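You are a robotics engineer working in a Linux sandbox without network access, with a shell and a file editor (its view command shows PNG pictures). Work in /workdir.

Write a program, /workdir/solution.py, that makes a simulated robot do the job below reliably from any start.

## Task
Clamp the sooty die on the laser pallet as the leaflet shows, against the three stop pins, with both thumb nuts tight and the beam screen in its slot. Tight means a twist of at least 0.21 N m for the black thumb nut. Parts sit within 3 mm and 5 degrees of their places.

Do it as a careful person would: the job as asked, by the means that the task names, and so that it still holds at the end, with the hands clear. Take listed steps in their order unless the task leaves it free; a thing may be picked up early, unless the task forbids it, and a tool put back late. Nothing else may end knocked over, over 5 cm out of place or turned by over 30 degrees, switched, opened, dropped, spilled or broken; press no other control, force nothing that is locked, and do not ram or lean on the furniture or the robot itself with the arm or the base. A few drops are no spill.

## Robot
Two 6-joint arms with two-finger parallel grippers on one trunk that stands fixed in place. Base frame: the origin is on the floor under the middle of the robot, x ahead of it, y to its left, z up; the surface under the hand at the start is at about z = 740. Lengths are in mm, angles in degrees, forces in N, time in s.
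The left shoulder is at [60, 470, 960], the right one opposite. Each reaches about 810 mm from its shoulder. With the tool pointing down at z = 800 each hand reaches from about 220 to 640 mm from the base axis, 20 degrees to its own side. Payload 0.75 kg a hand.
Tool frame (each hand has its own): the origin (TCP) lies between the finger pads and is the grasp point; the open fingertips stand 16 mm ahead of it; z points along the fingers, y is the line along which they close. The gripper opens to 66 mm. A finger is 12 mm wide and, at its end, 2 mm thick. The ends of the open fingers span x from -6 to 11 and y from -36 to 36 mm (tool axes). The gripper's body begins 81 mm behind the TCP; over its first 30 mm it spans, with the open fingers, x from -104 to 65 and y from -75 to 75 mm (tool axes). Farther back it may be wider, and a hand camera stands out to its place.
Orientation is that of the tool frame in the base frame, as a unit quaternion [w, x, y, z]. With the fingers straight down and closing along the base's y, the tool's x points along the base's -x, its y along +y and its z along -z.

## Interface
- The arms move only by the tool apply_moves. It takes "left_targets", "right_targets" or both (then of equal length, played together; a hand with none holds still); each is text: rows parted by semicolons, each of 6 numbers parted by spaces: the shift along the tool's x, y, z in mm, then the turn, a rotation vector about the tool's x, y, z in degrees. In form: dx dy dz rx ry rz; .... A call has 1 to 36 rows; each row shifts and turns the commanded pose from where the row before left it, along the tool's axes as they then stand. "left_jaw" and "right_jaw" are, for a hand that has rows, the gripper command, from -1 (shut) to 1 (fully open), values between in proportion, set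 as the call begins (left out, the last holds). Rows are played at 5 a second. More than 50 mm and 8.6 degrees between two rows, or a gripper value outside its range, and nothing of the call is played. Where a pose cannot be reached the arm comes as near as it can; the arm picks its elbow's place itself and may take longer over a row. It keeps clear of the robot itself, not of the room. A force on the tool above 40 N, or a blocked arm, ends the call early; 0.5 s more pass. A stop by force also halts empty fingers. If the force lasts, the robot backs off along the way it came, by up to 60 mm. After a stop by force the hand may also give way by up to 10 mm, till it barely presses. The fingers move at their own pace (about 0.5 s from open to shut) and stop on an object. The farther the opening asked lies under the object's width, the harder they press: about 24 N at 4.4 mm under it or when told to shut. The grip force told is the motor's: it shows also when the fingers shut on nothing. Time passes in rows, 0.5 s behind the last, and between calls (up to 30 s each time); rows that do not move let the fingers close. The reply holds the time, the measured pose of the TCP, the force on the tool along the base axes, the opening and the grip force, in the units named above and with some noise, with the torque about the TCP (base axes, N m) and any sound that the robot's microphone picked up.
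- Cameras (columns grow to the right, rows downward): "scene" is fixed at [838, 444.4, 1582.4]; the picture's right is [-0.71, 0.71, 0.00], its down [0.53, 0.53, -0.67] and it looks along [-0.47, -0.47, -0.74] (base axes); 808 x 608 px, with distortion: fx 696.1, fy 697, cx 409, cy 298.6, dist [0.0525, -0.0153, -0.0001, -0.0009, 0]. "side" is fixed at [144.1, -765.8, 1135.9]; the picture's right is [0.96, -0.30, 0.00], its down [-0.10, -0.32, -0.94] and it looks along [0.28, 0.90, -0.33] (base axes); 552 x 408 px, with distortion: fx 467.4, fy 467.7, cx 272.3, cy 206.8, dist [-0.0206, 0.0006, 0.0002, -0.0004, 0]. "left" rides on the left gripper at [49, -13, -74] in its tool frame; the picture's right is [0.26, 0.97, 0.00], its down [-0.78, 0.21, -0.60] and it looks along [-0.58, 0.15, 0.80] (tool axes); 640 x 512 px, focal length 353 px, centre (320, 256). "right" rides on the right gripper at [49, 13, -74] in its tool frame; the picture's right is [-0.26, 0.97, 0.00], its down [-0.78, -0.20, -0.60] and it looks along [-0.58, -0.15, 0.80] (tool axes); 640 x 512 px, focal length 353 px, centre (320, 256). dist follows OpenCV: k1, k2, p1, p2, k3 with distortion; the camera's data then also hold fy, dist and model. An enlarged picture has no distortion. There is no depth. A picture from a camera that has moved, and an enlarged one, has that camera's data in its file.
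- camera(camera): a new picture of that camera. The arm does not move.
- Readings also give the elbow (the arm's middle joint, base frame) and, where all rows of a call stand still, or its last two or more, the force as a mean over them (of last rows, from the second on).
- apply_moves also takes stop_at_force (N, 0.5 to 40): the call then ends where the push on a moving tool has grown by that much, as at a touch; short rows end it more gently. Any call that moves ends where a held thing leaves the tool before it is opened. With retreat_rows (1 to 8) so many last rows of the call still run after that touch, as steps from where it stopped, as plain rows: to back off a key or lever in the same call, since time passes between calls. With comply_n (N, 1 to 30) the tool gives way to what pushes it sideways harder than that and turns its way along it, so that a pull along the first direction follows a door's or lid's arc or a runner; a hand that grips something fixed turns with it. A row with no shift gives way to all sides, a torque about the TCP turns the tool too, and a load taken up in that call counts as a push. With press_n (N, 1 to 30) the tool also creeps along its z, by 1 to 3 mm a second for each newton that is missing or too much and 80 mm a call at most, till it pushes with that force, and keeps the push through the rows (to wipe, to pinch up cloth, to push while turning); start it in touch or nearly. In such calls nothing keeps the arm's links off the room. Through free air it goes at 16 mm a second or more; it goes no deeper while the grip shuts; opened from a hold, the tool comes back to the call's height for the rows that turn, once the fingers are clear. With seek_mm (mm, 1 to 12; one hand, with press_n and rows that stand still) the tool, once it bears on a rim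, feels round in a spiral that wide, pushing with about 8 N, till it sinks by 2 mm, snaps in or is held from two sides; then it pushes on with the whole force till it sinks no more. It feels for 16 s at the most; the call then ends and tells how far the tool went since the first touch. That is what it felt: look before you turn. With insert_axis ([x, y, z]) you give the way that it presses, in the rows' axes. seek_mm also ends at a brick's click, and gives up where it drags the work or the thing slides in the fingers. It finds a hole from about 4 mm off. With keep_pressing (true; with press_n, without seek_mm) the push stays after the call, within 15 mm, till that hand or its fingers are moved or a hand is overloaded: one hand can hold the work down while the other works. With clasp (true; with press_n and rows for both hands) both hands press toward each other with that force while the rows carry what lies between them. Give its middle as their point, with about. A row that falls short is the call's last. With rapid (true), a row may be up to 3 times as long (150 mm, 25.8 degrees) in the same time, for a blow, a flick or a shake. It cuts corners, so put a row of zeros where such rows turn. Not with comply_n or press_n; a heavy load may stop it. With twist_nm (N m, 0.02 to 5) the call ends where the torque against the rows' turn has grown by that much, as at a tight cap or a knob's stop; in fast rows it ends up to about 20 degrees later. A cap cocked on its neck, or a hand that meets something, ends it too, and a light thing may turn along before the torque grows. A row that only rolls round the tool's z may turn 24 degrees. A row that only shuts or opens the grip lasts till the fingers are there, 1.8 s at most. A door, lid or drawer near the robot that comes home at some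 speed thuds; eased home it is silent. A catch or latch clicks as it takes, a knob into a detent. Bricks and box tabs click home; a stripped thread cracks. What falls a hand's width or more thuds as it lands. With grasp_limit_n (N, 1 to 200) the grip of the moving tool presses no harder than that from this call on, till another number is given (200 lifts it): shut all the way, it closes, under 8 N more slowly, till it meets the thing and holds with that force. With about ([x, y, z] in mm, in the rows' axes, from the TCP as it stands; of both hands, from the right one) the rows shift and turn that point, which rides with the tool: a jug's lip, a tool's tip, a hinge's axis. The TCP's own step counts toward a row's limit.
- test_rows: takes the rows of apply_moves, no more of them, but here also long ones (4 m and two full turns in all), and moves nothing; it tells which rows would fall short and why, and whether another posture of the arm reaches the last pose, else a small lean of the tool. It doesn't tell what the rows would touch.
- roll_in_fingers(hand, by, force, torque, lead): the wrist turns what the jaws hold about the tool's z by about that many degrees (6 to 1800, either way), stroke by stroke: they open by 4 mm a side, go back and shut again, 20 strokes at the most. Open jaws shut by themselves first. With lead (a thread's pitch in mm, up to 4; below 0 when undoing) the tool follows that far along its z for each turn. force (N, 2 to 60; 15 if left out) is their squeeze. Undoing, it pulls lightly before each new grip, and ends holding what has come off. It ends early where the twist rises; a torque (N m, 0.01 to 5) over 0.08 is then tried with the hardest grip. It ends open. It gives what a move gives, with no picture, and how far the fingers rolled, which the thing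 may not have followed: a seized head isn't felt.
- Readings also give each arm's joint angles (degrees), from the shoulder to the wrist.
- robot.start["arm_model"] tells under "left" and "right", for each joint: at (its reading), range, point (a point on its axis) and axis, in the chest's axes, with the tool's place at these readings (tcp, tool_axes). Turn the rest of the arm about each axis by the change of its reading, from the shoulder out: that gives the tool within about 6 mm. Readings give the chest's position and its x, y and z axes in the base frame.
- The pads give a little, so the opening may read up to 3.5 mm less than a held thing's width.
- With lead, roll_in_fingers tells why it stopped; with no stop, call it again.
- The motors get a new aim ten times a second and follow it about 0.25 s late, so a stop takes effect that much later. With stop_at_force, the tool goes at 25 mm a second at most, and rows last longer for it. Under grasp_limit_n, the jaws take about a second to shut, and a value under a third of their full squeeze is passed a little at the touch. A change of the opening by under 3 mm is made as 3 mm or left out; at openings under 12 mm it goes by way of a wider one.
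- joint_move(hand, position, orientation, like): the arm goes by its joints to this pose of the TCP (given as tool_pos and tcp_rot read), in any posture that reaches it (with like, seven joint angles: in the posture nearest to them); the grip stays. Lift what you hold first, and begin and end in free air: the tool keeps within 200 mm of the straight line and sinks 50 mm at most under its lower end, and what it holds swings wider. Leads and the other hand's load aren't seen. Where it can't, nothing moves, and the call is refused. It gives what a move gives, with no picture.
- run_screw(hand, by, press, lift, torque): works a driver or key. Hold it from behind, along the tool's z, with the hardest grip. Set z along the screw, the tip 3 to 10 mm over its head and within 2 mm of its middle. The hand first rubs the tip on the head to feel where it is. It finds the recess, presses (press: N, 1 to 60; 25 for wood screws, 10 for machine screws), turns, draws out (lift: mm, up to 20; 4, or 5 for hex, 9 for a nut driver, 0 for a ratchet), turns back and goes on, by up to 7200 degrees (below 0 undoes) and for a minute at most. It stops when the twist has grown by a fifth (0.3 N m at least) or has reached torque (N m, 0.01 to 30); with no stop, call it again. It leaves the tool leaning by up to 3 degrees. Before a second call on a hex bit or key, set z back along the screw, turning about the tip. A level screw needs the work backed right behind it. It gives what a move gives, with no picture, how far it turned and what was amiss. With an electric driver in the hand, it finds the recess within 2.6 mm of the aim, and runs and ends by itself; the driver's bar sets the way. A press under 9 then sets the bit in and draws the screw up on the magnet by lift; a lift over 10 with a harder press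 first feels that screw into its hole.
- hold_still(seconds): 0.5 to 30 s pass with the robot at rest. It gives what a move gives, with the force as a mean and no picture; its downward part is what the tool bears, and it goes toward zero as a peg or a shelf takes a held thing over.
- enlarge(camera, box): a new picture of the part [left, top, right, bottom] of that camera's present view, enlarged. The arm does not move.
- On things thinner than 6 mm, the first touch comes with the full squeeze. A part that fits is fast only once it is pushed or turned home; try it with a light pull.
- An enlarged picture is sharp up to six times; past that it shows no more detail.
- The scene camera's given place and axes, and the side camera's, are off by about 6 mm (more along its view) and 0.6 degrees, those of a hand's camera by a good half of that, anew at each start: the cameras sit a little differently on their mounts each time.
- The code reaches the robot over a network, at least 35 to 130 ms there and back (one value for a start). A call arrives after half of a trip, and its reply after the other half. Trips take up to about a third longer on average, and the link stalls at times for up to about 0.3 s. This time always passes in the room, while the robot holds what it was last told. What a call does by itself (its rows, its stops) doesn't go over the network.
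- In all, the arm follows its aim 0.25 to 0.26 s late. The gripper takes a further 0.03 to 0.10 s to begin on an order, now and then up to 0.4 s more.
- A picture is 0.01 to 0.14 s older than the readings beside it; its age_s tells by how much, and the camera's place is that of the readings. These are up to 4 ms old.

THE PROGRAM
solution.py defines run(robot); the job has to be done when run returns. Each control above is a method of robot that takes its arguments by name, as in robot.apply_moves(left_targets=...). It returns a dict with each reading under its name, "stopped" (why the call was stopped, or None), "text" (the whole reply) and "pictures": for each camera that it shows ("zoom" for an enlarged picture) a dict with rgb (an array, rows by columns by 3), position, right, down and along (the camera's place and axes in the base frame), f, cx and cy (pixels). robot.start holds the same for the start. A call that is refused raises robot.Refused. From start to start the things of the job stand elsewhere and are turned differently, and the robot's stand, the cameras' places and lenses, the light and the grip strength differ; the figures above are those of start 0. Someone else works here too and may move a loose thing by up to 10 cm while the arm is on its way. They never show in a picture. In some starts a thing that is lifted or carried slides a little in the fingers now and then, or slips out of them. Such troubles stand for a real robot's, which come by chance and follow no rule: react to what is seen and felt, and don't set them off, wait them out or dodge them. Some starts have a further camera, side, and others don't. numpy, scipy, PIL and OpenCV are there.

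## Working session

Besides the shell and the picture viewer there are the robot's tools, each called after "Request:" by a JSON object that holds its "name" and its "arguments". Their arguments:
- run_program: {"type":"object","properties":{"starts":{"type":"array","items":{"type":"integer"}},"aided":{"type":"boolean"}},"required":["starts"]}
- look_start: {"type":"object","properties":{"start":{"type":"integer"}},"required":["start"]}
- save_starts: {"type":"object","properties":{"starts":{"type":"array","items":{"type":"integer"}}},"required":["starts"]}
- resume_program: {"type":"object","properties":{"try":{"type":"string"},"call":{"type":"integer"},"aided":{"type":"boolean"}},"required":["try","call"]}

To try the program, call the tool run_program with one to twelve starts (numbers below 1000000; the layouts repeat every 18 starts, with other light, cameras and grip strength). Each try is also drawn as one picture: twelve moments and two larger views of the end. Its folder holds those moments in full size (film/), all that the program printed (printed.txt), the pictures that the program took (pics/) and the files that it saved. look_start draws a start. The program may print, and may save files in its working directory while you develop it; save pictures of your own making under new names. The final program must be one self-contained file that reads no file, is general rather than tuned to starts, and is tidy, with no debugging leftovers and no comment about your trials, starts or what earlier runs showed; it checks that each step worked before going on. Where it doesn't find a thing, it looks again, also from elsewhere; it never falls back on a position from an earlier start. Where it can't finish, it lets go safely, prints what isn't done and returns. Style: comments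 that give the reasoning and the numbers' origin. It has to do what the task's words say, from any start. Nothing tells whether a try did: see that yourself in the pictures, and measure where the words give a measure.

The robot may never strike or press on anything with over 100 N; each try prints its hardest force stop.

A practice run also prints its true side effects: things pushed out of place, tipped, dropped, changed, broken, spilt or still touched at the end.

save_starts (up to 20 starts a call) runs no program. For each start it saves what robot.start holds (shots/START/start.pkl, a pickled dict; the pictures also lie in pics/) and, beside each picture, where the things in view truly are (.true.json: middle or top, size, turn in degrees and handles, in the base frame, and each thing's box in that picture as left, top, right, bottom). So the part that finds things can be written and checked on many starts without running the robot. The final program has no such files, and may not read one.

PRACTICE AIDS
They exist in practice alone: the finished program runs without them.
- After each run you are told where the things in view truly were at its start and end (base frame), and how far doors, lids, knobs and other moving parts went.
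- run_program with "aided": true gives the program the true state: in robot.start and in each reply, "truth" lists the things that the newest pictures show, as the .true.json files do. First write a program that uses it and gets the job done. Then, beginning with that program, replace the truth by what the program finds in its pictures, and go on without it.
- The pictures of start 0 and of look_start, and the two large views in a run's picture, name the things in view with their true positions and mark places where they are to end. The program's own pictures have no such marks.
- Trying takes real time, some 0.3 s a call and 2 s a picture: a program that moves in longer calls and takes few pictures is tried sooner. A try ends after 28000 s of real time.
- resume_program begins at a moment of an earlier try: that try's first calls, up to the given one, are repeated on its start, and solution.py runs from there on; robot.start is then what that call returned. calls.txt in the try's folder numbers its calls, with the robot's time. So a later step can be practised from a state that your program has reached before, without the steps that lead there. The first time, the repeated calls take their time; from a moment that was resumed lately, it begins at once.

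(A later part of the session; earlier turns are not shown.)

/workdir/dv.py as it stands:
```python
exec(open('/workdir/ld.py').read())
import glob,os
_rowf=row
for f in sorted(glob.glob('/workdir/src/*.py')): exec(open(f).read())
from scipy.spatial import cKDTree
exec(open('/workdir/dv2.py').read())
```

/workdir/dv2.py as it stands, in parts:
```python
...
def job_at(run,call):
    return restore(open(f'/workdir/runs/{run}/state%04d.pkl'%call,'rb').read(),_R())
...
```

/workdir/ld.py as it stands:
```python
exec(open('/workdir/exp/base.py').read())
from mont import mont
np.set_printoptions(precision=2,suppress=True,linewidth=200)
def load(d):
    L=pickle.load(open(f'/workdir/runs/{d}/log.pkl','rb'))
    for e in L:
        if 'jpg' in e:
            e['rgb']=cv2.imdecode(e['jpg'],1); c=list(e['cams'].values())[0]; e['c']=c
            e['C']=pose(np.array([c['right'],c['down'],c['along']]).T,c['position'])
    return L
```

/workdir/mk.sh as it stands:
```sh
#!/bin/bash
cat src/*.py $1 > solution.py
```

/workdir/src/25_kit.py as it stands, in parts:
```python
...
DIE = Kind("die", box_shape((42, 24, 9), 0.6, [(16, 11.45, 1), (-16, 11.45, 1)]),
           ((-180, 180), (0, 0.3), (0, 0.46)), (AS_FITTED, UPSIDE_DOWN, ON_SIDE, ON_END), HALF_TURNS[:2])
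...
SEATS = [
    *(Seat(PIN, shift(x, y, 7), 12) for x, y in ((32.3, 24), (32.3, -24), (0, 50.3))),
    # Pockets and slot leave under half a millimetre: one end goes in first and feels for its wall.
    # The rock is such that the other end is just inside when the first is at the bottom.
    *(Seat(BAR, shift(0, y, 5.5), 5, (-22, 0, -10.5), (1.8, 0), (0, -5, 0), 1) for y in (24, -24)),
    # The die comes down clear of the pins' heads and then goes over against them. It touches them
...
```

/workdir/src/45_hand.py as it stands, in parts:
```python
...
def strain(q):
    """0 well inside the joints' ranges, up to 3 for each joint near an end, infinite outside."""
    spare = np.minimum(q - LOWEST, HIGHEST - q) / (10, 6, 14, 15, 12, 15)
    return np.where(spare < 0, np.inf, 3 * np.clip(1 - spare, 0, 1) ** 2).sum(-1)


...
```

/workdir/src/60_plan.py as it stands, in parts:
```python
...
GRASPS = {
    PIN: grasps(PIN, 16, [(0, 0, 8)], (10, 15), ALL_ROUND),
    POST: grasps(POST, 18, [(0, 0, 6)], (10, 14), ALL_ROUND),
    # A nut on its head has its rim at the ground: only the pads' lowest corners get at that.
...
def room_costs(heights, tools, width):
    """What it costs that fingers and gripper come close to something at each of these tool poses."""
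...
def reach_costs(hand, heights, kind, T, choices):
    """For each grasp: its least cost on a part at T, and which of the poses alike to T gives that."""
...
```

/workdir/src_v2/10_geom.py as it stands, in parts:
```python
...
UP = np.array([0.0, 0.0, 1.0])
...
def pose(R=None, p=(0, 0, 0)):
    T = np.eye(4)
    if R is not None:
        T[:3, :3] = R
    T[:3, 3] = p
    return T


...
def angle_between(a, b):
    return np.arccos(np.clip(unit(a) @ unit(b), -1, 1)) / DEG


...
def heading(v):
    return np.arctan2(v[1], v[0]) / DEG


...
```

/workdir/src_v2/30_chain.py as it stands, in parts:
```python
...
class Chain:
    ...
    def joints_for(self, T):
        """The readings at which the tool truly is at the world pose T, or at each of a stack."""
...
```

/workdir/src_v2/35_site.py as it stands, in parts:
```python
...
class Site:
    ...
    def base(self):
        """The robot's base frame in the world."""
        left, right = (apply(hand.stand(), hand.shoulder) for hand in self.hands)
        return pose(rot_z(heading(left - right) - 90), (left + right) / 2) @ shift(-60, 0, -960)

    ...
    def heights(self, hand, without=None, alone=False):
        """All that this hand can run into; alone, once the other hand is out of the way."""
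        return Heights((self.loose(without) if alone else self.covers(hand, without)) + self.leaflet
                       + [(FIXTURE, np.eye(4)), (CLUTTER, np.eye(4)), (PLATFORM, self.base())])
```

```bash
cd /workdir; cat > t53.py <<'E'
exec(open('dv.py').read())
for s in (1,7):
    run='016_start%d'%s
    cps=[int(l.split()[3]) for l in open(f'runs/{run}/notes.txt') if ' CHECKPOINT ' in l]
    job=job_at(run,cps[5]); site=job.site; seat=SEATS[5]
    part=[p for p in site.parts if p.kind is DIE][0]; ch=GRASPS[DIE]
    print(part.pose[:3,3],heading(part.pose[:3,0]),site.base()[:3,3],[(p.kind.name,p.pose[:3,3].round()) for p in site.parts if not p.seat and p.pose[1,3]<60])
    for hand in site.hands:
        H=site.heights(hand,part,True)
        c,p=reach_costs(hand,H,DIE,part.pose,ch); c2,p2=reach_costs(hand,H,DIE,seat.pose,ch)
        for k,g in enumerate(ch[:12]):
            T=p[k]@g.tool
            print(hand.side,k,'lean %.0f'%angle_between(T[:3,2],-UP),c[k].round(1),c2[k].round(1),[ (room_costs(H,np.array([part.pose@A@g.tool]),48)[0].round(1), strain(hand.joints_for(part.pose@A@g.tool)).round(1), hand.joints_for(part.pose@A@g.tool).round()) for A in DIE.turns])
E
python t53.py | sed 's/np.float..//g; s/array//g' | cut -c1-200
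```

```text
[ -27.48 -180.02  -11.18] 148.72097472787848 [-475.93  -81.49 -770.36] [('thumb nut', ([-137.,   28.,  -12.])), ('strap clamp', ([-114.,  -94.,   -6.])), ('die', ([ -27., -180.,  -11.])), ('beam scree
left 0 lean 10 inf 0.1 [((0.5), (inf), ([  57.,   78.,   12.,   -5.,   82., -156.])), ((0.5), (inf), ([ 55.,  78.,  12.,   4., 100.,  21.]))]
left 1 lean 0 inf 0.0 [((0.1), (inf), ([  56.,   78.,   12.,   -1.,   91., -158.])), ((0.1), (inf), ([56., 78., 12., -0., 92., 22.]))]
left 2 lean 10 inf 0.1 [((0.5), (inf), ([  55.,   78.,   12.,    3.,  100., -159.])), ((0.5), (inf), ([57., 78., 12., -5., 82., 23.]))]
left 3 lean 20 inf 0.4 [((inf), (inf), ([  54.,   79.,   12.,    7.,  109., -159.])), ((0.7), (inf), ([ 58.,  79.,  12., -10.,  73.,  26.]))]
left 4 lean 30 inf 3.5 [((inf), (inf), ([  53.,   80.,   12.,   11.,  117., -159.])), ((0.9), (inf), ([ 60.,  72.,  28., -17.,  55.,  33.]))]
left 5 lean 40 3.3 7.2 [((inf), (inf), ([  52.,   81.,   12.,   15.,  125., -158.])), ((0.9), (0.6), ([ 61.,  64.,  49., -33.,  37.,  49.]))]
left 6 lean 10 inf 0.1 [((0.0), (inf), ([  57.,   78.,   12.,   -5.,   82., -156.])), ((0.0), (inf), ([ 55.,  78.,  12.,   4., 101.,  21.]))]
left 7 lean 0 inf 0.0 [((0.0), (inf), ([  56.,   77.,   12.,   -1.,   92., -158.])), ((0.0), (inf), ([56., 77., 12., -0., 92., 22.]))]
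left 8 lean 10 inf 0.1 [((0.0), (inf), ([  55.,   78.,   12.,    3.,  100., -159.])), ((0.0), (inf), ([57., 78., 12., -5., 83., 23.]))]
left 9 lean 20 inf 0.4 [((inf), (inf), ([  54.,   78.,   12.,    7.,  109., -159.])), ((0.0), (inf), ([ 59.,  78.,  12., -10.,  73.,  26.]))]
left 10 lean 30 inf 1.0 [((inf), (inf), ([  53.,   80.,   12.,   11.,  117., -159.])), ((0.0), (inf), ([ 60.,  71.,  30., -18.,  55.,  33.]))]
left 11 lean 40 2.3 6.4 [((inf), (inf), ([  52.,   81.,   12.,   15.,  125., -158.])), ((0.1), (0.4), ([ 61.,  63.,  49., -34.,  37.,  49.]))]
right 0 lean 10 0.6 inf [((0.5), (0.0), ([ 49.,  50.,  69., -14.,  61., -95.])), ((0.5), (0.0), ([40., 54., 61.,  8., 70., 67.]))]
right 1 lean 0 0.1 inf [((0.1), (0.0), ([  45.,   51.,   66.,   -2.,   64., -105.])), ((0.1), (0.0), ([44., 51., 65., -2., 64., 74.]))]
right 2 lean 10 0.6 inf [((0.5), (0.0), ([  41.,   53.,   62.,    8.,   69., -113.])), ((0.5), (0.0), ([ 48.,  50.,  69., -14.,  61.,  84.]))]
right 3 lean 20 1.2 inf [((inf), (0.0), ([  38.,   57.,   56.,   17.,   76., -118.])), ((0.7), (0.0), ([ 52.,  49.,  71., -26.,  60.,  94.]))]
right 4 lean 30 1.9 inf [((inf), (0.1), ([  34.,   62.,   49.,   25.,   84., -122.])), ((0.9), (0.0), ([ 55.,  51.,  72., -37.,  61., 104.]))]
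right 5 lean 40 2.7 inf [((inf), (inf), ([  32.,   69.,   39.,   33.,   93., -123.])), ((0.9), (0.0), ([ 59.,  53.,  72., -48.,  64., 113.]))]
right 6 lean 10 0.1 inf [((0.0), (0.0), ([ 49.,  49.,  69., -14.,  61., -95.])), ((0.0), (0.0), ([40., 53., 61.,  8., 70., 67.]))]
right 7 lean 0 0.0 inf [((0.0), (0.0), ([  45.,   51.,   66.,   -2.,   64., -105.])), ((0.0), (0.0), ([44., 51., 65., -2., 65., 74.]))]
right 8 lean 10 0.1 inf [((0.0), (0.0), ([  41.,   53.,   61.,    8.,   70., -113.])), ((0.0), (0.0), ([ 48.,  49.,  69., -14.,  61.,  84.]))]
right 9 lean 20 0.4 inf [((inf), (0.0), ([  38.,   57.,   56.,   17.,   77., -118.])), ((0.0), (0.0), ([ 52.,  49.,  71., -26.,  60.,  94.]))]
right 10 lean 30 1.0 inf [((inf), (0.1), ([  34.,   62.,   48.,   25.,   85., -122.])), ((0.0), (0.0), ([ 55.,  50.,  72., -37.,  61., 104.]))]
right 11 lean 40 1.9 inf [((inf), (inf), ([  32.,   69.,   39.,   33.,   94., -122.])), ((0.1), (0.0), ([ 59.,  53.,  72., -48.,  64., 113.]))]
[ -29.71 -228.31  -11.18] 89.93167241733953 [-478.06  -29.93 -770.74] [('thumb nut', ([-193.,   50.,  -24.])), ('strap clamp', ([-113.,  -95.,   -6.])), ('die', ([ -30., -228.,  -11.])), ('beam screen
left 0 lean 170 inf 0.6 [((inf), (inf), ([  58.,  107.,   12.,  175.,  111., -148.])), ((inf), (inf), ([  61.,  105.,   12., -174.,  126.,   34.]))]
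left 1 lean 180 inf inf [((inf), (inf), ([  59.,  106.,   12.,  180.,  119., -147.])), ((inf), (inf), ([ 60., 106.,  12., 180., 119.,  33.]))]
left 2 lean 170 inf 1.7 [((inf), (inf), ([  61.,  105.,   12., -174.,  127., -145.])), ((inf), (inf), ([ 58., 107.,  12., 175., 111.,  32.]))]
left 3 lean 160 inf 0.4 [((inf), (inf), ([  62.,  104.,   12., -167.,  134., -142.])), ((inf), (inf), ([ 57., 107.,  12., 169., 103.,  31.]))]
left 4 lean 150 inf 3.5 [((inf), (inf), ([  63.,  102.,   12., -159.,  140., -138.])), ((inf), (inf), ([ 55., 107.,  12., 164.,  95.,  32.]))]
left 5 lean 140 inf 7.2 [((inf), (inf), ([  64.,  100.,   12., -150.,  146., -131.])), ((inf), (inf), ([ 54., 107.,  12., 158.,  86.,  33.]))]
left 6 lean 170 inf 0.6 [((inf), (inf), ([  58.,  107.,   12.,  175.,  111., -148.])), ((inf), (inf), ([  61.,  105.,   12., -174.,  126.,   34.]))]
left 7 lean 180 inf inf [((inf), (inf), ([  59.,  106.,   12.,  180.,  119., -147.])), ((inf), (inf), ([ 60., 106.,  12., 180., 119.,  33.]))]
left 8 lean 170 inf 1.7 [((inf), (inf), ([  61.,  105.,   12., -174.,  127., -145.])), ((inf), (inf), ([ 58., 107.,  12., 175., 111.,  32.]))]
left 9 lean 160 inf 0.4 [((inf), (inf), ([  62.,  104.,   12., -167.,  134., -142.])), ((inf), (inf), ([ 57., 108.,  12., 169., 103.,  31.]))]
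left 10 lean 150 inf 1.0 [((inf), (inf), ([  63.,  102.,   12., -159.,  140., -138.])), ((inf), (inf), ([ 55., 108.,  12., 164.,  95.,  32.]))]
left 11 lean 140 inf 6.4 [((inf), (inf), ([  64.,  100.,   12., -150.,  147., -131.])), ((inf), (inf), ([ 54., 107.,  12., 158.,  86.,  33.]))]
right 0 lean 170 inf inf [((inf), (inf), ([  38.,  117.,   12., -167.,  136.,   56.])), ((inf), (inf), ([  30.,  120.,   12.,  171.,  128., -131.]))]
right 1 lean 180 inf inf [((inf), (inf), ([  35.,  119.,   12., -178.,  132.,   51.])), ((inf), (inf), ([  34.,  119.,   12., -178.,  133., -128.]))]
right 2 lean 170 inf inf [((inf), (inf), ([ 31., 120.,  12., 171., 128.,  48.])), ((inf), (inf), ([  38.,  118.,   12., -167.,  137., -124.]))]
right 3 lean 160 inf inf [((inf), (inf), ([ 27., 109.,  35., 158., 133.,  41.])), ((inf), (inf), ([  41.,  116.,   12., -155.,  140., -118.]))]
right 4 lean 150 inf 3.2 [((inf), (inf), ([ 23., 102.,  49., 144., 133.,  33.])), ((inf), (inf), ([  43.,  114.,   12., -143.,  143., -112.]))]
right 5 lean 140 inf 4.3 [((inf), (inf), ([ 19.,  96.,  61., 132., 129.,  25.])), ((inf), (inf), ([  46.,  111.,   12., -129.,  145., -104.]))]
right 6 lean 170 inf inf [((inf), (inf), ([  38.,  118.,   12., -167.,  137.,   56.])), ((inf), (inf), ([  30.,  120.,   12.,  171.,  128., -131.]))]
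right 7 lean 180 inf inf [((inf), (inf), ([  35.,  119.,   12., -178.,  132.,   51.])), ((inf), (inf), ([  34.,  119.,   12., -178.,  133., -128.]))]
right 8 lean 170 inf inf [((inf), (inf), ([ 31., 120.,  12., 171., 128.,  48.])), ((inf), (inf), ([  38.,  118.,   12., -167.,  137., -124.]))]
right 9 lean 160 inf inf [((inf), (inf), ([ 27., 110.,  34., 158., 133.,  41.])), ((inf), (inf), ([  41.,  116.,   12., -155.,  141., -118.]))]
right 10 lean 150 inf 3.1 [((inf), (inf), ([ 23., 102.,  49., 144., 133.,  33.])), ((inf), (inf), ([  43.,  114.,   12., -142.,  143., -112.]))]
right 11 lean 140 inf 4.3 [((inf), (inf), ([ 19.,  96.,  60., 131., 129.,  25.])), ((inf), (inf), ([  46.,  111.,   12., -129.,  145., -104.]))]
```

```bash
cd /workdir; ls; wc -l src/*; ./mk.sh; python lint.py | grep -v "in top"
```

```text
all_truth.txt
bars.pkl
cal.pkl
cal2.pkl
dn.py
dn2.py
dv.py
dv2.py
exp
fr_0_left.npz
fr_0_right.npz
fr_5_left.npz
fr_5_right.npz
ld.py
lint.py
mk.sh
mkres.py
mont.py
o1.txt
o2.txt
pics
plot.py
runs
shots
solution.py
src
src_v1
src_v2
st.py
stair_left.npz
stair_right.npz
start0
t1.py
t10.py
t11.py
t12.py
t13.py
t14.py
t15.py
t16.py
t17.py
t18.py
t19.py
t2.py
t20.py
t21.py
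t22.py
t23.py
t24.py
t25.py
t26.py
t27.py
t28.py
t3.py
t30.py
t31.py
t32.py
t33.py
t34.py
t4.py
t40.py
t41.py
t42.py
t43.py
t44.py
t45.py
t46.py
t47.py
t48.py
t49.py
t5.py
t50.py
t51.py
t52.py
t53.py
t6.py
t7.py
t8.py
t9.py
views.pkl
     9 src/00_head.py
    40 src/01_note.py
   235 src/10_geom.py
   292 src/20_view.py
   212 src/25_kit.py
   117 src/30_chain.py
   157 src/35_site.py
   198 src/40_arm.py
   128 src/45_hand.py
    85 src/50_find.py
   227 src/60_plan.py
   342 src/70_work.py
   183 src/80_job.py
  2225 total
attrs? ['BytesIO', 'Pickler', 'Unpickler', '__module__', 'apply_moves', 'cached_property', 'default_rng', 'discard', 'enlarge', 'equations', 'joint_move', 'normal', 'process_time', 'simplices', 'time', 'uniform']
unused ['__getattr__', '__str__', 'persistent_id', 'persistent_load', 'restore']
long [16, 37, 564, 959, 1769, 1922]
```

```bash
cd /workdir; cat src/60_plan*
```

```text
# ---------------------------------------------------------------------------
# Planning: which hand takes which part how, and whether it has to be set down
# on the way, to be turned over or to reach the other hand.
# ---------------------------------------------------------------------------

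PAD = 4.0           # the pads' middle, along the tool's x
PLAY = 8.0          # the least that the fingers open beyond a part's width
STEEPEST = 62       # degrees of lean; beyond that the gripper's body is lower than its fingertips
DETOUR = 5.0        # the cost of setting a part down and taking it again
MOST_WHIM = 3       # how much chance may add to a grasp's cost while the job goes on


class Grasp:
    """The tool's pose in a part's frame, the width between the pads, and what speaks against it."""

    def __init__(self, tool, width, cost=0.0):
        self.tool, self.width, self.cost = tool, width, cost


def grasps(kind, width, places, depths, tilts, across=AS_FITTED, cost=0.0, pad=PAD):
    """Grasps that close along the y of across, with each place so deep along the tool's z."""
    found = []
    for place, depth, tilt in itertools.product(places, depths, tilts):
        tool = pose(across @ pointing_down(0, tilt), place) @ shift(-pad, 0, -depth)
        if GRIPPER.distance(apply(inv(tool), kind.skin)).min() > 8:
            # A deep hold near the part's middle is the surest.
            found.append(Grasp(tool, width, cost + (depth - depths[0]) / 6 + abs(place[0]) / kind.half[0]))
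    return found


SLIGHT, ALL_ROUND = (-10, 0, 10, 20, 30, 40), range(-140, 141, 10)
OVER_THE_EDGE = (-130, -90, -50, -45, -40, 40, 45, 50, 90, 130)
GRASPS = {
    PIN: grasps(PIN, 16, [(0, 0, 8)], (10, 15), ALL_ROUND),
    POST: grasps(POST, 18, [(0, 0, 6)], (10, 14), ALL_ROUND),
    # A nut on its head has its rim at the ground: only the pads' lowest corners get at that.
    NUT: (grasps(NUT, NUT_WIDTH, [(0, 0, 2)], (12, 15), ALL_ROUND)
          + grasps(NUT, NUT_WIDTH, [(0, 0, 1)], [15], (-140, -135, -130), cost=1, pad=6.5)),
    BAR: (grasps(BAR, 12, grid((-16, -8, 0, 8, 16), [0], [5]), (11, 14), SLIGHT)
          + grasps(BAR, 12, [(0, 0, 0)], [14], OVER_THE_EDGE, cost=1)
          + grasps(BAR, 44, [(0, 0, 0)], [18], OVER_THE_EDGE + (0,), rot_z(90), 1)
          + grasps(BAR, 21, [(0, 0, 0)], [14], SLIGHT, ON_SIDE, 1)),
    DIE: (grasps(DIE, 48, [(0, 0, 0)], (11, 13), SLIGHT)
          + grasps(DIE, 48, [(0, 0, 0)], [12], OVER_THE_EDGE, cost=2)
          + grasps(DIE, 18, [(0, 0, 0)], [12], OVER_THE_EDGE + (0,), ON_SIDE, 2)),
    STRAP: [grasp for way in (AS_FITTED, rot_z(180)) for grasp in
            grasps(STRAP, 24, grid((-10, 0, 10, 20), [0]), (12, 15), SLIGHT, way)
            + grasps(STRAP, 24, [(0, 0, 0)], [15], OVER_THE_EDGE, way, 2)
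            + grasps(STRAP, 12, [(0, 0, 0)], [12], OVER_THE_EDGE + (0,), way @ ON_SIDE, 2)],
    SCREEN: grasps(SCREEN, 6, grid(range(-45, 46, 15), [0], [22]), [8], range(-10, 61, 10)),
}


def room_costs(heights, tools, width):
    """What it costs that fingers and gripper come close to something at each of these tool poses."""
    fingers = np.vstack([finger_points(width + PLAY), finger_points(width)[FINGER_TIPS]])
    gaps = heights.gaps(apply(tools.astype(np.float32), fingers.astype(np.float32)), (0, 1, 3, 5))
    body = heights.gaps(apply(tools.astype(np.float32), GRIPPER_SKIN.astype(np.float32)), (5, 9, 20))
    # A settled tool is within a millimetre or so of its place, a moving one within three.
    costs = np.clip(3 - gaps[0], 0, 3) / 2 + (gaps[1:] < 0.5).T @ (8, 2, 0.5) + (body[1:] < 8).T @ (8, 2)
    return np.where((gaps[0] < 0.5) | (body[0] < 4), np.inf, costs)


def reach_costs(hand, heights, kind, T, choices):
    """For each grasp: its least cost on a part at T, and which of the poses alike to T gives that."""
    alike = T @ kind.turns
    tools = alike[None] @ np.array([grasp.tool for grasp in choices])[:, None]
    lean = np.arccos(np.clip(-tools[..., 2, 2], -1, 1)) / DEG
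    # Fingers that close along a slope would push the part into the ground.
    sloping = np.abs(tools[..., 2, 1]) > np.abs(tools[..., 2, 1]).min(1, keepdims=True) + 0.1
    costs = np.where((lean > STEEPEST) | sloping, np.inf, (lean / 30) ** 2)
    for rise, weight in ((0, 1.0), (60, 0.5)):
        open_ = np.isfinite(costs)
        if open_.any():
            costs[open_] += weight * strain(hand.joints_for(shift(z=rise) @ tools[open_]))
    widths = np.array([grasp.width for grasp in choices])[:, None]
    for width in np.unique(widths):
        open_ = np.isfinite(costs) & (widths == width)
        if open_.any():
            costs[open_] += room_costs(heights, tools[open_], width)
    return costs.min(1), alike[costs.argmin(1)]


def overloads(hand, kind, poses, choices):
    """By how many N m the part at each of these poses is too much for the shoulder to raise."""
    q = hand.joints_for(poses @ np.array([grasp.tool for grasp in choices]))
    return np.maximum(hand.moment(q, WEIGHTS.get(kind, 0)) - hand.LIFTS, 0)


def strands(hand, kind, start, end):
    """Whether a shoulder that can't raise the part at the tool pose start would still hang too low at end."""
    load, wished = WEIGHTS.get(kind, 0), hand.joints_for(end)
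    q = hand.bearable(wished, hand.joints_for(start), load)
    return q[1] > wished[1] + 2 and hand.moment(q, load) > hand.LIFTS - 0.2


def blindness(hand, choices):
    """A camera that looks along a part's axis sees neither how it leans nor its foot."""
    eyes = np.array([apply(grasp.tool, hand.mount[:3, 3]) for grasp in choices])
    return 6.0 * (norm(eyes[:, :2]) < np.tan(18 * DEG) * np.abs(eyes[:, 2]))


def resting_places(heights, kind):
    """Ways to set such a part down on free spots, the spots 70 mm apart or more."""
    places = np.vstack([grid((-100, -112, -124), range(-180, 301, 10), [BOARD_TOP]),
                        grid((-40, -15, 10), range(-290, 291, 10), [BOARD_TOP])])
    if kind is DIE:
        # Where the nuts leave it no room on the board, it fits on the table's strip in front of that.
        places = np.vstack([places, grid([TABLE_FRONT + 24], range(-150, 151, 10), [TABLE_TOP])])
    found = []
    for R in (R for rest in kind.rests if rest is not LEANING for R in kind.headings(rest, 30)):
        T = kind.levelled(pose(R, (0, 0, kind.foot(R))))
        skin, level = apply(T, kind.skin), places[:, 2]
        near, wide = (heights.level(places[:, None] + skin, margin).max(1) > level + 1 for margin in (9, 20))
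        base = places[:, None] + skin * 0.6
        overhung = (heights.level(base).min(1) < level - 1) | (base[..., 0].min(1) < TABLE_FRONT + 8)
        spots = []
        # The roomy spots first, and of those the ones that both hands reach.
        for k in np.argsort(100 * wide + norm(places - (-150, 0, 0))):
            if not (near[k] or overhung[k]) and all(norm(places[k] - spot) > 70 for spot in spots):
                spots.append(places[k])
        found += [shift(*spot) @ T for spot in spots]
    return found


def tippiness(kind, T):
    """Its height at T against its least width."""
    return kind.foot(T[:3, :3]) / kind.half[np.abs(T[2, :3]) < 0.5].min()


def meeting_place(site):
    """Where one hand passes the screen to the other: upright between the shoulders, over all else."""
    return site.base() @ pose(rot_z(90), (390, 0, 900))


class Move:
    """A hand takes a part at start and brings it to end, which is a pose alike to the seat's."""

    def __init__(self, cost, hand, part, grasp, start, end, seat):
        self.cost, self.hand, self.part, self.grasp = cost, hand, part, grasp
        self.start, self.end, self.seat = start, end, seat


def plan(site, part, seat, detours, whim):
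    """The first move on the part's cheapest way to the seat, or with no seat to any free spot.

    whim shakes the costs, so that a try that went wrong is not simply repeated.
    """
    kind, holder = part.kind, part.holder
    choices = GRASPS[kind] + ([Grasp(inv(holder.hold), holder.width)] if holder else [])
    own = np.array([grasp.cost for grasp in choices])
    meeting = meeting_place(site)
    offered = holder and kind is SCREEN and norm(part.place[:3, 3] - meeting[:3, 3]) < 30
    maps = [site.heights(hand, part, alone=not offered or hand is holder) for hand in site.hands]
    stops = [seat.pose if seat else part.place]
    if detours and kind is SCREEN and whim <= MOST_WHIM:
        # The screen stands badly by itself: it changes hands in the air, or goes back in its rails.
        stops.append(meeting if seat else SCREEN_RAILS)
    elif detours:
        stops += [T for T in resting_places(maps[0], kind) if seat or norm(T[:3, 3] - stops[0][:3, 3]) > 70]
    takes, leaves = [], []
    for hand, heights in zip(site.hands, maps):
        cost, poses = reach_costs(hand, heights, kind, kind.levelled(part.place), choices)
        cost += 4 * overloads(hand, kind, poses, choices)
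        if holder:
            cost[:-1] += 0 if offered and hand is not holder else np.inf
            cost[-1] = 0 if hand is holder else np.inf
        takes.append((cost + own + whim * site.chance.random(len(own)), poses))
        leaves.append([reach_costs(hand, heights, kind, T, choices) for T in stops])
        leaves[-1][0][0][:] += blindness(hand, choices) if seat else np.inf
        if stops[-1] is meeting:
            # There each hand keeps to its own side of the screen's middle.
            cost, poses = leaves[-1][-1]
            points = apply(inv(meeting) @ poses @ np.array([grasp.tool for grasp in choices]), hand.cloud(False))
            cost[((hand.sign * points[..., 0]).max(1) > -20) | bool(offered)] = np.inf

    # Indexed by hand, stop and grasp. Each round allows one more stop on the way.
    # A load that the shoulder can't raise it can still lower, only less nimbly.
    heavy = np.array([[overloads(hand, kind, poses, choices) for _, poses in at]
                      for hand, at in zip(site.hands, leaves)])
    costs = np.array([[cost for cost, _ in at] for at in leaves]) + heavy
    tolls = np.array([0] + [DETOUR + (kind is not SCREEN) * tippiness(kind, T) for T in stops[1:]])
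    onward = np.where(tolls > 0, np.inf, 0) if seat else tolls
    for _ in range(3 if seat else 0):
        finish = (costs + onward[:, None]).min(1, keepdims=True)
        onward[1:] = ((costs + 3 * heavy + own + finish).min((0, 2)) + tolls)[1:]
    total = np.array([cost for cost, _ in takes])[:, None] + costs + onward[:, None]
    for k in np.argsort(total, axis=None)[:np.isfinite(total).sum()]:
        h, s, g = np.unravel_index(k, total.shape)
        hand, grasp, start, end = site.hands[h], choices[g], takes[h][1][g], leaves[h][s][1][g]
        if not strands(hand, kind, start @ grasp.tool, end @ grasp.tool):
            rails = 16 * (stops[s] is SCREEN_RAILS)
            goal = seat if s == 0 else None if stops[s] is meeting else Seat(kind, stops[s], rails)
            return Move(total[h, s, g], hand, part, grasp, start, end, goal)
    return None


def in_the_way(part, seat):
    """Whether a loose part lies in this seat or over it."""
    column = Heights([(seat.kind.shape, seat.pose)])
    return not part.holder and column.level(apply(part.pose, part.kind.skin), 3).max() > TABLE_TOP


def next_move(site, seat, whim):
    """The next move towards filling this seat, with whichever part comes cheapest, or None."""
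    loose = [part for part in site.parts if not part.seat]
    first = ([part for part in loose if part.holder]
             or [part for part in loose if norm(part.pose[:2, 3]) < 180 and in_the_way(part, seat)])
    if first and first[0].kind is not seat.kind:
        return plan(site, first[0], None, True, whim)
    if first and first[0].holder and whim > 1 and seat.kind is not SCREEN:
        # This hold has failed more than once: set the part down and take it anew.
        move = plan(site, first[0], None, True, whim)
        if move:
            return move
    parts = first[:1] or [part for part in loose if part.kind is seat.kind]
    for detours in (False, True):
        moves = [plan(site, part, seat, detours, whim) for part in parts]
        best = min(filter(None, moves), key=lambda move: move.cost, default=None)
        if best and (detours or best.cost < DETOUR + 1.5):
            return best
    # No grasp has room: move the nearest neighbour away.
    spots = np.array([seat.pose[:3, 3]] + [part.place[:3, 3] for part in parts])
    apart = lambda part: norm(spots - part.place[:3, 3]).min()
    near = sorted((part for part in loose if part not in parts and apart(part) < 110), key=apart)
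    held = [part for part in parts if part.holder]
    return next(filter(None, (plan(site, part, None, True, whim) for part in held or near)), None)
```

```bash
cd /workdir; cat src/70_work.py
```

```text
# ---------------------------------------------------------------------------
# Handling parts. Each step is measured in the hand's own pictures, against the
# part or the pallet, so that the arm's model has to be right only over centimetres.
# ---------------------------------------------------------------------------

PINCH = np.array([PAD, 0, 12])      # amid the pads, in the tool's frame
# Where to aim, in turn, if a part catches on a rim: the holes take it from about 1 mm off.
NUDGES = [(0, 0), (0, 0), (0.7, 0.7), (-0.7, -0.7), (1.2, -1.2), (-1.2, 1.2)]
# A nut's twist as it reads, in N m. Running free, that is under 0.1, mostly the wrist's friction.
# Tight is the task's 0.21, that friction, and the reading's noise; the pads slip at about 0.5.
FREE, SNUG, TIGHT = 0.15, 0.18, 0.35
TURN_STEP = 7.5     # degrees in a row; the robot allows 8.6
FEELING_STEP = 3.0  # degrees; once the nut bears on its strap, they add 0.02 N m
FLATS = 45          # degrees from flat to flat of its rim; on the corners between, the pads hold half as much


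def between_pads(hold):
    """A plate's pose in the tool's frame, with its middle plane put midway between the pads."""
    across = hold[:3, 1]
    return pose(shortest_turn(across, across * (0, 1, 0)) @ hold[:3, :3], hold[:3, 3] * (1, 0, 1))


class Worker(Hand):
    def measure(self, part, doubts, pivot=None):
        """Fit a part to an enlarged picture of where it is thought to be. Gives fit and picture.

        A rounded edge shows as two lines, so one picture tells a part's distance only to a few
        millimetres. Of the doubts, the narrowest first, a wider one has to fit clearly better.
        """
        zoom = self.look(part.place[:3, 3], 2 * norm(part.kind.half) + 18)
        best = Fit(part.place)
        for doubt in doubts:
            fit = locate([zoom], part.kind.shape, part.place, doubt, self.hiding(part), pivot)
            note("fit", part.kind.name, fit.share, fit.count, step_between(part.place, fit.pose), fit.pose[:3, 3])
            if not best.good or fit.merit > 1.25 * best.merit:
                best = fit
        note("measure", part.kind.name, best.share, best.count, step_between(part.place, best.pose), best.pose[:3, 3])
        snap(part.kind.name, zoom, [(part.kind.shape, best.pose)], self.hiding(part))
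        return best, zoom

    def hiding(self, part=None):
        return self.site.covers(self, part) + [(FIXTURE, np.eye(4))]

    def over(self, T):
        """A pose over T at which the hand can open wide, higher than a post that was moved there."""
        heights, points = self.site.heights(self), apply(T, self.cloud())
        rise = max(45, 38 - points[:, 2].min())
        while heights.gap(points + rise * UP, 9) < 6 and rise < 150:
            rise += 5
        return shift(z=rise) @ T

    def roomy_opening(self, T, part, width):
        """The widest of some openings at which the fingers have room at T."""
        heights = self.site.heights(self, part)
        for opening in np.minimum(width + np.array([20, 14]), FULL_OPENING):
            wide, narrow = (heights.gap(apply(T, finger_points(o)), 3) for o in (opening, width + PLAY))
            if wide > min(narrow, 3) - 0.3:
                return opening
        return width + PLAY

    def holding(self, width):
        """The pads give, so the opening reads up to 3.5 mm less than the width between them."""
        return max(width - 5, 2.5) < self.opening < width + 2

    def find_again(self, part, expected, view=None):
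        """The part's pose as this hand sees it, alike to the expected one. With a wide view, it
        may also turn out to lie the other way round."""
        kind, far = part.kind, 3 if view else 1.5
        fit, zoom = self.measure(part, [(far, far, 0.6, 0.8, 0.8, far + 1), (3, 3, 3, 4, 4, 5)], shift(*part.place[:3, 3]))
        if view and not part.holder:
            other = confirm(view, zoom, kind, [part.pose], self.hiding(part))
            fit = other if other.good and (other.merit > 1.15 * fit.merit or not fit.good) else fit
        if not fit.good:
            if not part.holder:
                self.site.lose(part)
            raise Trouble(f"the {kind.name} is not where it was")
        T = kind.nearest_alike(kind.levelled(fit.pose), expected)
        if not part.holder:
            part.seen_at(fit.pose)
            if any(np.greater(kind.difference(expected, T), (4, 7))):
                raise Trouble(f"the {kind.name} lies otherwise than thought")
        return T

    def pick(self, part, grasp, expected):
        self.travel(self.over(expected @ grasp.tool), FULL_OPENING)
        self.reset_aim()
        seen = self.find_again(part, expected, self.take_view())
        T = seen @ grasp.tool
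        opening = self.roomy_opening(T, part, grasp.width)
        self.glide(shift(z=32) @ T, 15, opening=opening)
        self.settle(shift(z=32) @ T, PINCH, 1.5, 3, 1.5, 3)
        self.glide(T, 7)
        # Someone may have moved it meanwhile; and from here it is seen against the fingers.
        seen = self.find_again(part, seen)
        self.settle(seen @ grasp.tool, PINCH, 1.0, 1.2, 1.5, 4)
        self.grip(0)
        note("shut", self.opening, self.force)
        if not self.holding(grasp.width):
            self.grip(opening)
            raise Trouble(f"the fingers did not get the {part.kind.name}")
        if part.holder:
            part.holder.let_go()
        self.part, self.hold, self.width, part.holder = part, inv(self.tool) @ seen, grasp.width, self
        self.load = WEIGHTS.get(part.kind, 0.0)
        # Slowly out of a ring, the rails or a hole.
        self.glide(shift(z=24) @ self.tool, 6, rest=False, learn=False)

    def watch(self, part):
        """Measure a long part from the side: from over its end neither its height nor its pitch shows."""
        if self.watching is not part:
            middle = part.place[:3, 3]
            off = wrap(heading(part.place[:3, 1]) - self.outward(middle), 180)
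            swing = off - np.clip(off, -20, 20) + self.site.chance.uniform(-8, 8)
            self.look_from(middle * (1, 1, 0.5), 230, 35, facing=self.outward(middle) + swing)
            self.watching = part
        self.take_view(PALLET)
        # Pocket, slot or pads fix where it is across its length.
        pivot = pose(part.place[:3, :3], apply(part.holder.tool, PINCH)) if part.holder else None
        return self.measure(part, [(2, 0.1, 2.5, 0.7, 4, 0.7), (8, 0.2, 8, 1, 16, 1)], pivot)[0]

    def check_hold(self):
        """See how the part sits in the fingers: it can slide along the pads and swing between them."""
        part = self.part
        doubts = [(0.5, 1.5, 0.5, 2, 0.8, 2), (2.5, 1.5, 2.5, 2, 5, 2), (6, 1.5, 8, 3, 20, 3)]
        if part.kind is SCREEN:
            # This hand's camera sees the screen edge on, so it tells only what the other can't.
            self.hold = between_pads(self.hold)
            watched, doubts = self.site.other(self).watch(part), [(0.1, 1, 0.1, 1, 0.1, 1.5)]
            if not watched.good:
                return False
            self.hold = between_pads(inv(self.tool) @ watched.pose)
        fit, _ = self.measure(part, doubts, self.tool @ shift(*PINCH))
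        if fit.good:
            self.hold = inv(self.tool) @ fit.pose
        return fit.good or part.kind is SCREEN

    def hover(self, seat, S):
        """The tool's pose with the part well over its place S, and over that place's neighbours."""
        gap = self.site.heights(self, self.part).gap(apply(S, self.part.kind.skin), 5)
        return shift(z=max(seat.entry + 18, 6 - gap)) @ S @ inv(self.hold)

    def lower(self, seat, S):
        """Lower the part to S step by step. Tells if it got there."""
        T = S @ inv(self.hold)
        if seat.kind is SCREEN:
            # The nearer to the pads it is touched, the less it swings in them.
            seat = min(seat, seat.mirrored(), key=lambda option: norm(option.lead - T[:3, 3]))
        lead = apply(inv(T), seat.lead)
        first, *steps = (motion @ T for motion in seat.way_in())
        if seat.rock.any():
            # The raised end comes down wide of the pin beside it.
            self.glide(shift(*-2.5 * seat.aside, 7) @ first, 8, rest=False, learn=False)
        self.glide(first, 8)
        self.settle(first, lead, 0.6 if seat.entry else 1.5, 1.5, 0.7, 5)
        for step in steps:
            self.follow([self.joints_for(step)], rest=False, learn=False)
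            height, wished = (apply(E, lead)[2] - seat.lead[2] for E in (self.tool, step))
            note("down", wished, apply(self.tool, lead) - seat.lead, self.force)
            # In free air the arm trails by 3 mm at most; 5.5 mm press with about 3 N.
            if height - wished > 5.6 or wished < -2 and height < 1:
                break
        # The lowest rim that a part can catch on is that of a pocket, 5 mm up.
        return height < 2.8 or not seat.entry

    def let_go(self):
        """Open, and go straight up."""
        part = self.part
        opening = self.roomy_opening(self.tool, part, self.width)
        part.pose, part.holder, self.part, self.load = part.place, None, None, 0.0
        self.follow([self.q], learn=False)
        self.grip(opening)
        T = self.tool
        self.glide(shift(z=24) @ T, 6, rest=False, learn=False)
        self.glide(self.over(T), 12)

    def put_in(self, seat, S):
        """Bring the held part down into the seat, at S or a pose alike. Gives that pose."""
        part, kind = self.part, self.part.kind
        self.travel(self.hover(seat, S))
        for nudge in NUDGES:
            self.take_view(PALLET if seat in SEATS else FIXTURE)
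            if not self.check_hold() and seat.entry:
                raise Trouble(f"the {kind.name} is not seen in the fingers")
            meant = self.true_pose(self.joints_for(self.hover(seat, S))) @ self.hold
            if seat.entry and kind.difference(meant, part.place)[1] > 5:
                # It has swung in the fingers: the hand has to stand otherwise, if there is room for that.
                grasp = Grasp(inv(self.hold), self.width)
                cost, poses = reach_costs(self, self.site.heights(self, part), kind, seat.pose, [grasp])
                if np.isinf(cost[0]):
                    raise Trouble(f"the {kind.name} has slid in the fingers")
                S = poses[0]
                self.travel(self.hover(seat, S))
                self.take_view(PALLET)
            S = kind.nearest_alike(S, part.place)
            if self.lower(seat, shift(*nudge) @ S):
                return S
            self.glide(shift(z=seat.entry + 6) @ self.tool, 6, rest=False, learn=False)
            self.glide(self.hover(seat, S), 8)
        raise Trouble(f"{seat} does not go in")

    def set_down(self, seat, S):
        part, kind, site = self.part, self.part.kind, self.site
        S = self.put_in(seat, S)
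        self.let_go()
        part.pose = S
        self.grip(FULL_OPENING)
        if seat.rock.any():
            fit = (site.other(self) if kind is SCREEN else self).watch(part)
        else:
            self.take_view(PALLET if seat in SEATS else FIXTURE)
            fit, _ = self.measure(part, [(1.5, 1.5, 0.6, 1.5, 1.5, 2), (3, 3, 4, 5, 5, 5)], shift(*S[:3, 3]))
        if not fit.good:
            site.lose(part)
            raise Trouble(f"the {kind.name} is not where it was set down")
        site.record(part, fit.pose)
        note("PLACED", kind.name, part.seat, step_between(seat.pose, kind.nearest_alike(fit.pose, seat.pose)))
        # The pallet is not fastened, and creeps by fractions of a millimetre when it is worked on.
        for hand in site.hands:
            hand.spread[6:8, 6:8] += 0.3 ** 2 * np.eye(2)

    def carry_out(self, move):
        note("MOVE", self.side, move.part.kind.name, move.cost, move.seat, move.start[:3, 3], self.joints_for(move.start @ move.grasp.tool), self.joints_for(move.end @ move.grasp.tool))
        other = self.site.other(self)
        if not other.part:
            other.park()
        if not self.part:
            self.pick(move.part, move.grasp, move.start)
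        other.park()
        if move.seat:
            self.set_down(move.seat, move.end)
        else:
            self.travel(move.end @ inv(self.hold))
            self.take_view()
            if not self.check_hold():
                raise Trouble(f"the {move.part.kind.name} is not seen in the fingers")
            self.settle(move.end @ inv(self.hold), PINCH, 1.5, 2, 1.5, 3)
            other.park()

    def recover(self):
        """After a trouble: note a part that is gone from the fingers, and get a known command."""
        if self.part:
            self.grip(0)
            if not self.holding(self.width):
                self.site.lose(self.part)
                self.part.holder, self.part, self.load = None, None, 0.0
        self.parked = self.parked and self.aim_known
        if not (self.part and self.aim_known):
            self.park()

    def sweep(self, nut):
        """The longest turn that this hand can give a nut in one stroke, as tool poses round its middle."""
        heights, best = self.site.heights(self, nut, alone=True), []
        home = shift(*nut.pose[:2, 3], NUT_HOME)
        for lean in (0, 10, 20, 30, 40):
            # Clockwise from above; the tips reach just under the rim's middle.
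            tools = np.array([pose(pointing_down(self.outward(home[:3, 3]) + a, lean), (0, 0, lean / 12 - 0.5))
                              @ shift(-PAD, 0, -16) for a in np.arange(120, -121, -TURN_STEP)])
            free = (strain(self.joints_for(home @ tools)) < 1.2) & (room_costs(heights, home @ tools, 36) < 2.5)
            for is_free, run in itertools.groupby(range(len(tools)), key=lambda k: free[k]):
                run = tools[list(run)]
                if is_free and len(run) > len(best) + 1:
                    best = run
        return best

    @property
    def twist(self):
        """The torque against turning a nut down, by the wrist's last joint, which has the least friction."""
        return self.forward(self.q)[:3, 2] @ self.reply[self.side + "_torque"] / self.tool[2, 2]

    def turn_nut(self, at, angle, span, wanted, twists):
        """Turn the gripped nut on from angle, as far as span; at gives the tool's pose for an angle.

        Gives the angle reached, and whether the twist is as wanted. twists collects the readings.
        """
        narrowest = self.opening
        while angle < span - 2:
            # A stop on torque comes some 10 degrees late: it ends the free run, and short steps do the rest.
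            running = max(twists[-5:]) < FREE
            angles = np.arange(span, angle + 1, -TURN_STEP)[::-1] if running else [angle + FEELING_STEP]
            path = np.array([self.joints_for(at(a)) for a in angles])
            try:
                self.follow(path, rest=False, learn=False, **({"twist_nm": FREE} if running else {}))
            except Trouble:
                angle = angles[norm(path - self.q).argmin()]
                note("turn stop", angle, self.twist, self.reply["stopped"][:70])
                twists.append(FREE)
                continue
            angle, narrowest = angles[-1], min(narrowest, self.opening)
            twists.append(self.twist)
            note("turn", angle, self.twist, self.opening, apply(self.tool, PINCH) - apply(at(angle), PINCH), self.force)
            # Pads that are forced apart are sliding onto the rim's corners: they can give no more.
            slipping = self.opening > narrowest + 0.8
            if np.mean(twists[-2:]) > wanted or slipping and max(twists[-4:]) > wanted - 0.05:
                return angle, True
            if not self.holding(NUT_WIDTH) or norm(apply(self.tool, PINCH) - apply(at(angle), PINCH)) > 3.5:
                break
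        return angle, False

    def stroke(self, nut, sweep, start, wanted, twists):
        """Grip the nut start degrees into the sweep, turn it, let go and come back to its next flats.

        Gives the angle of those, and whether the twist is as wanted.
        """
        fit, _ = self.measure(nut, [(1, 1, 2.5, 1.5, 1.5, 1)])
        if not fit.good or norm(fit.pose[:2, 3] - nut.pose[:2, 3]) > 1.5:
            self.take_view(PALLET)
            fit, _ = self.measure(nut, [(1, 1, 2.5, 1.5, 1.5, 1)])
        middle, span = (fit.pose if fit.good else nut.pose)[:3, 3], (len(sweep) - 1) * TURN_STEP

        def at(angle):
            return pose(rot_z(-angle), middle - (angle - start) / 360 * THREAD_PITCH * UP) @ sweep[0]

        self.glide(at(start), 8)
        self.settle(at(start), PINCH, 1.2, 1.2, 1.5, 3)
        self.grip(0)
        if not self.holding(NUT_WIDTH):
            self.grip(44)
            raise Trouble("the fingers did not get the thumb nut")
        end, reached = self.turn_nut(at, start, span, wanted, twists)
        note("stroke", start, end, reached, middle[2])
        nut.pose = shift(*nut.seat.pose[:2, 3], max(middle[2] - (end - start) / 360 * THREAD_PITCH, NUT_HOME))
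        self.grip(44)
        self.reset_aim()
        again = end % FLATS if span > FLATS + 10 else 0
        self.follow([self.joints_for(at(a)) for a in np.arange(again, end + 1, TURN_STEP)[::-1]])
        return again, reached

    def screw_down(self, nut, sweep, wanted):
        """Run the nut down till it takes the wanted twist. Tells if it got there."""
        self.site.other(self).park()
        self.travel(self.over(shift(*nut.pose[:3, 3]) @ sweep[0]), FULL_OPENING)
        self.take_view(PALLET)
        self.grip(44)
        start, twists = 0, [FREE]
        # The thread takes 6.4 turns; a hand that slips on the rim needs more.
        for _ in range(int(10 * 360 / max((len(sweep) - 1) * TURN_STEP - FLATS, 30)) + 4):
            start, reached = self.stroke(nut, sweep, start, wanted, twists)
            turns_left = (nut.pose[2, 3] - NUT_HOME) / THREAD_PITCH
            # A picture gives the height to 2 mm; a twist farther up than that is not from the strap.
            if reached and turns_left < 2.5 or wanted == SNUG and turns_left < 1:
                return True
        return False
```

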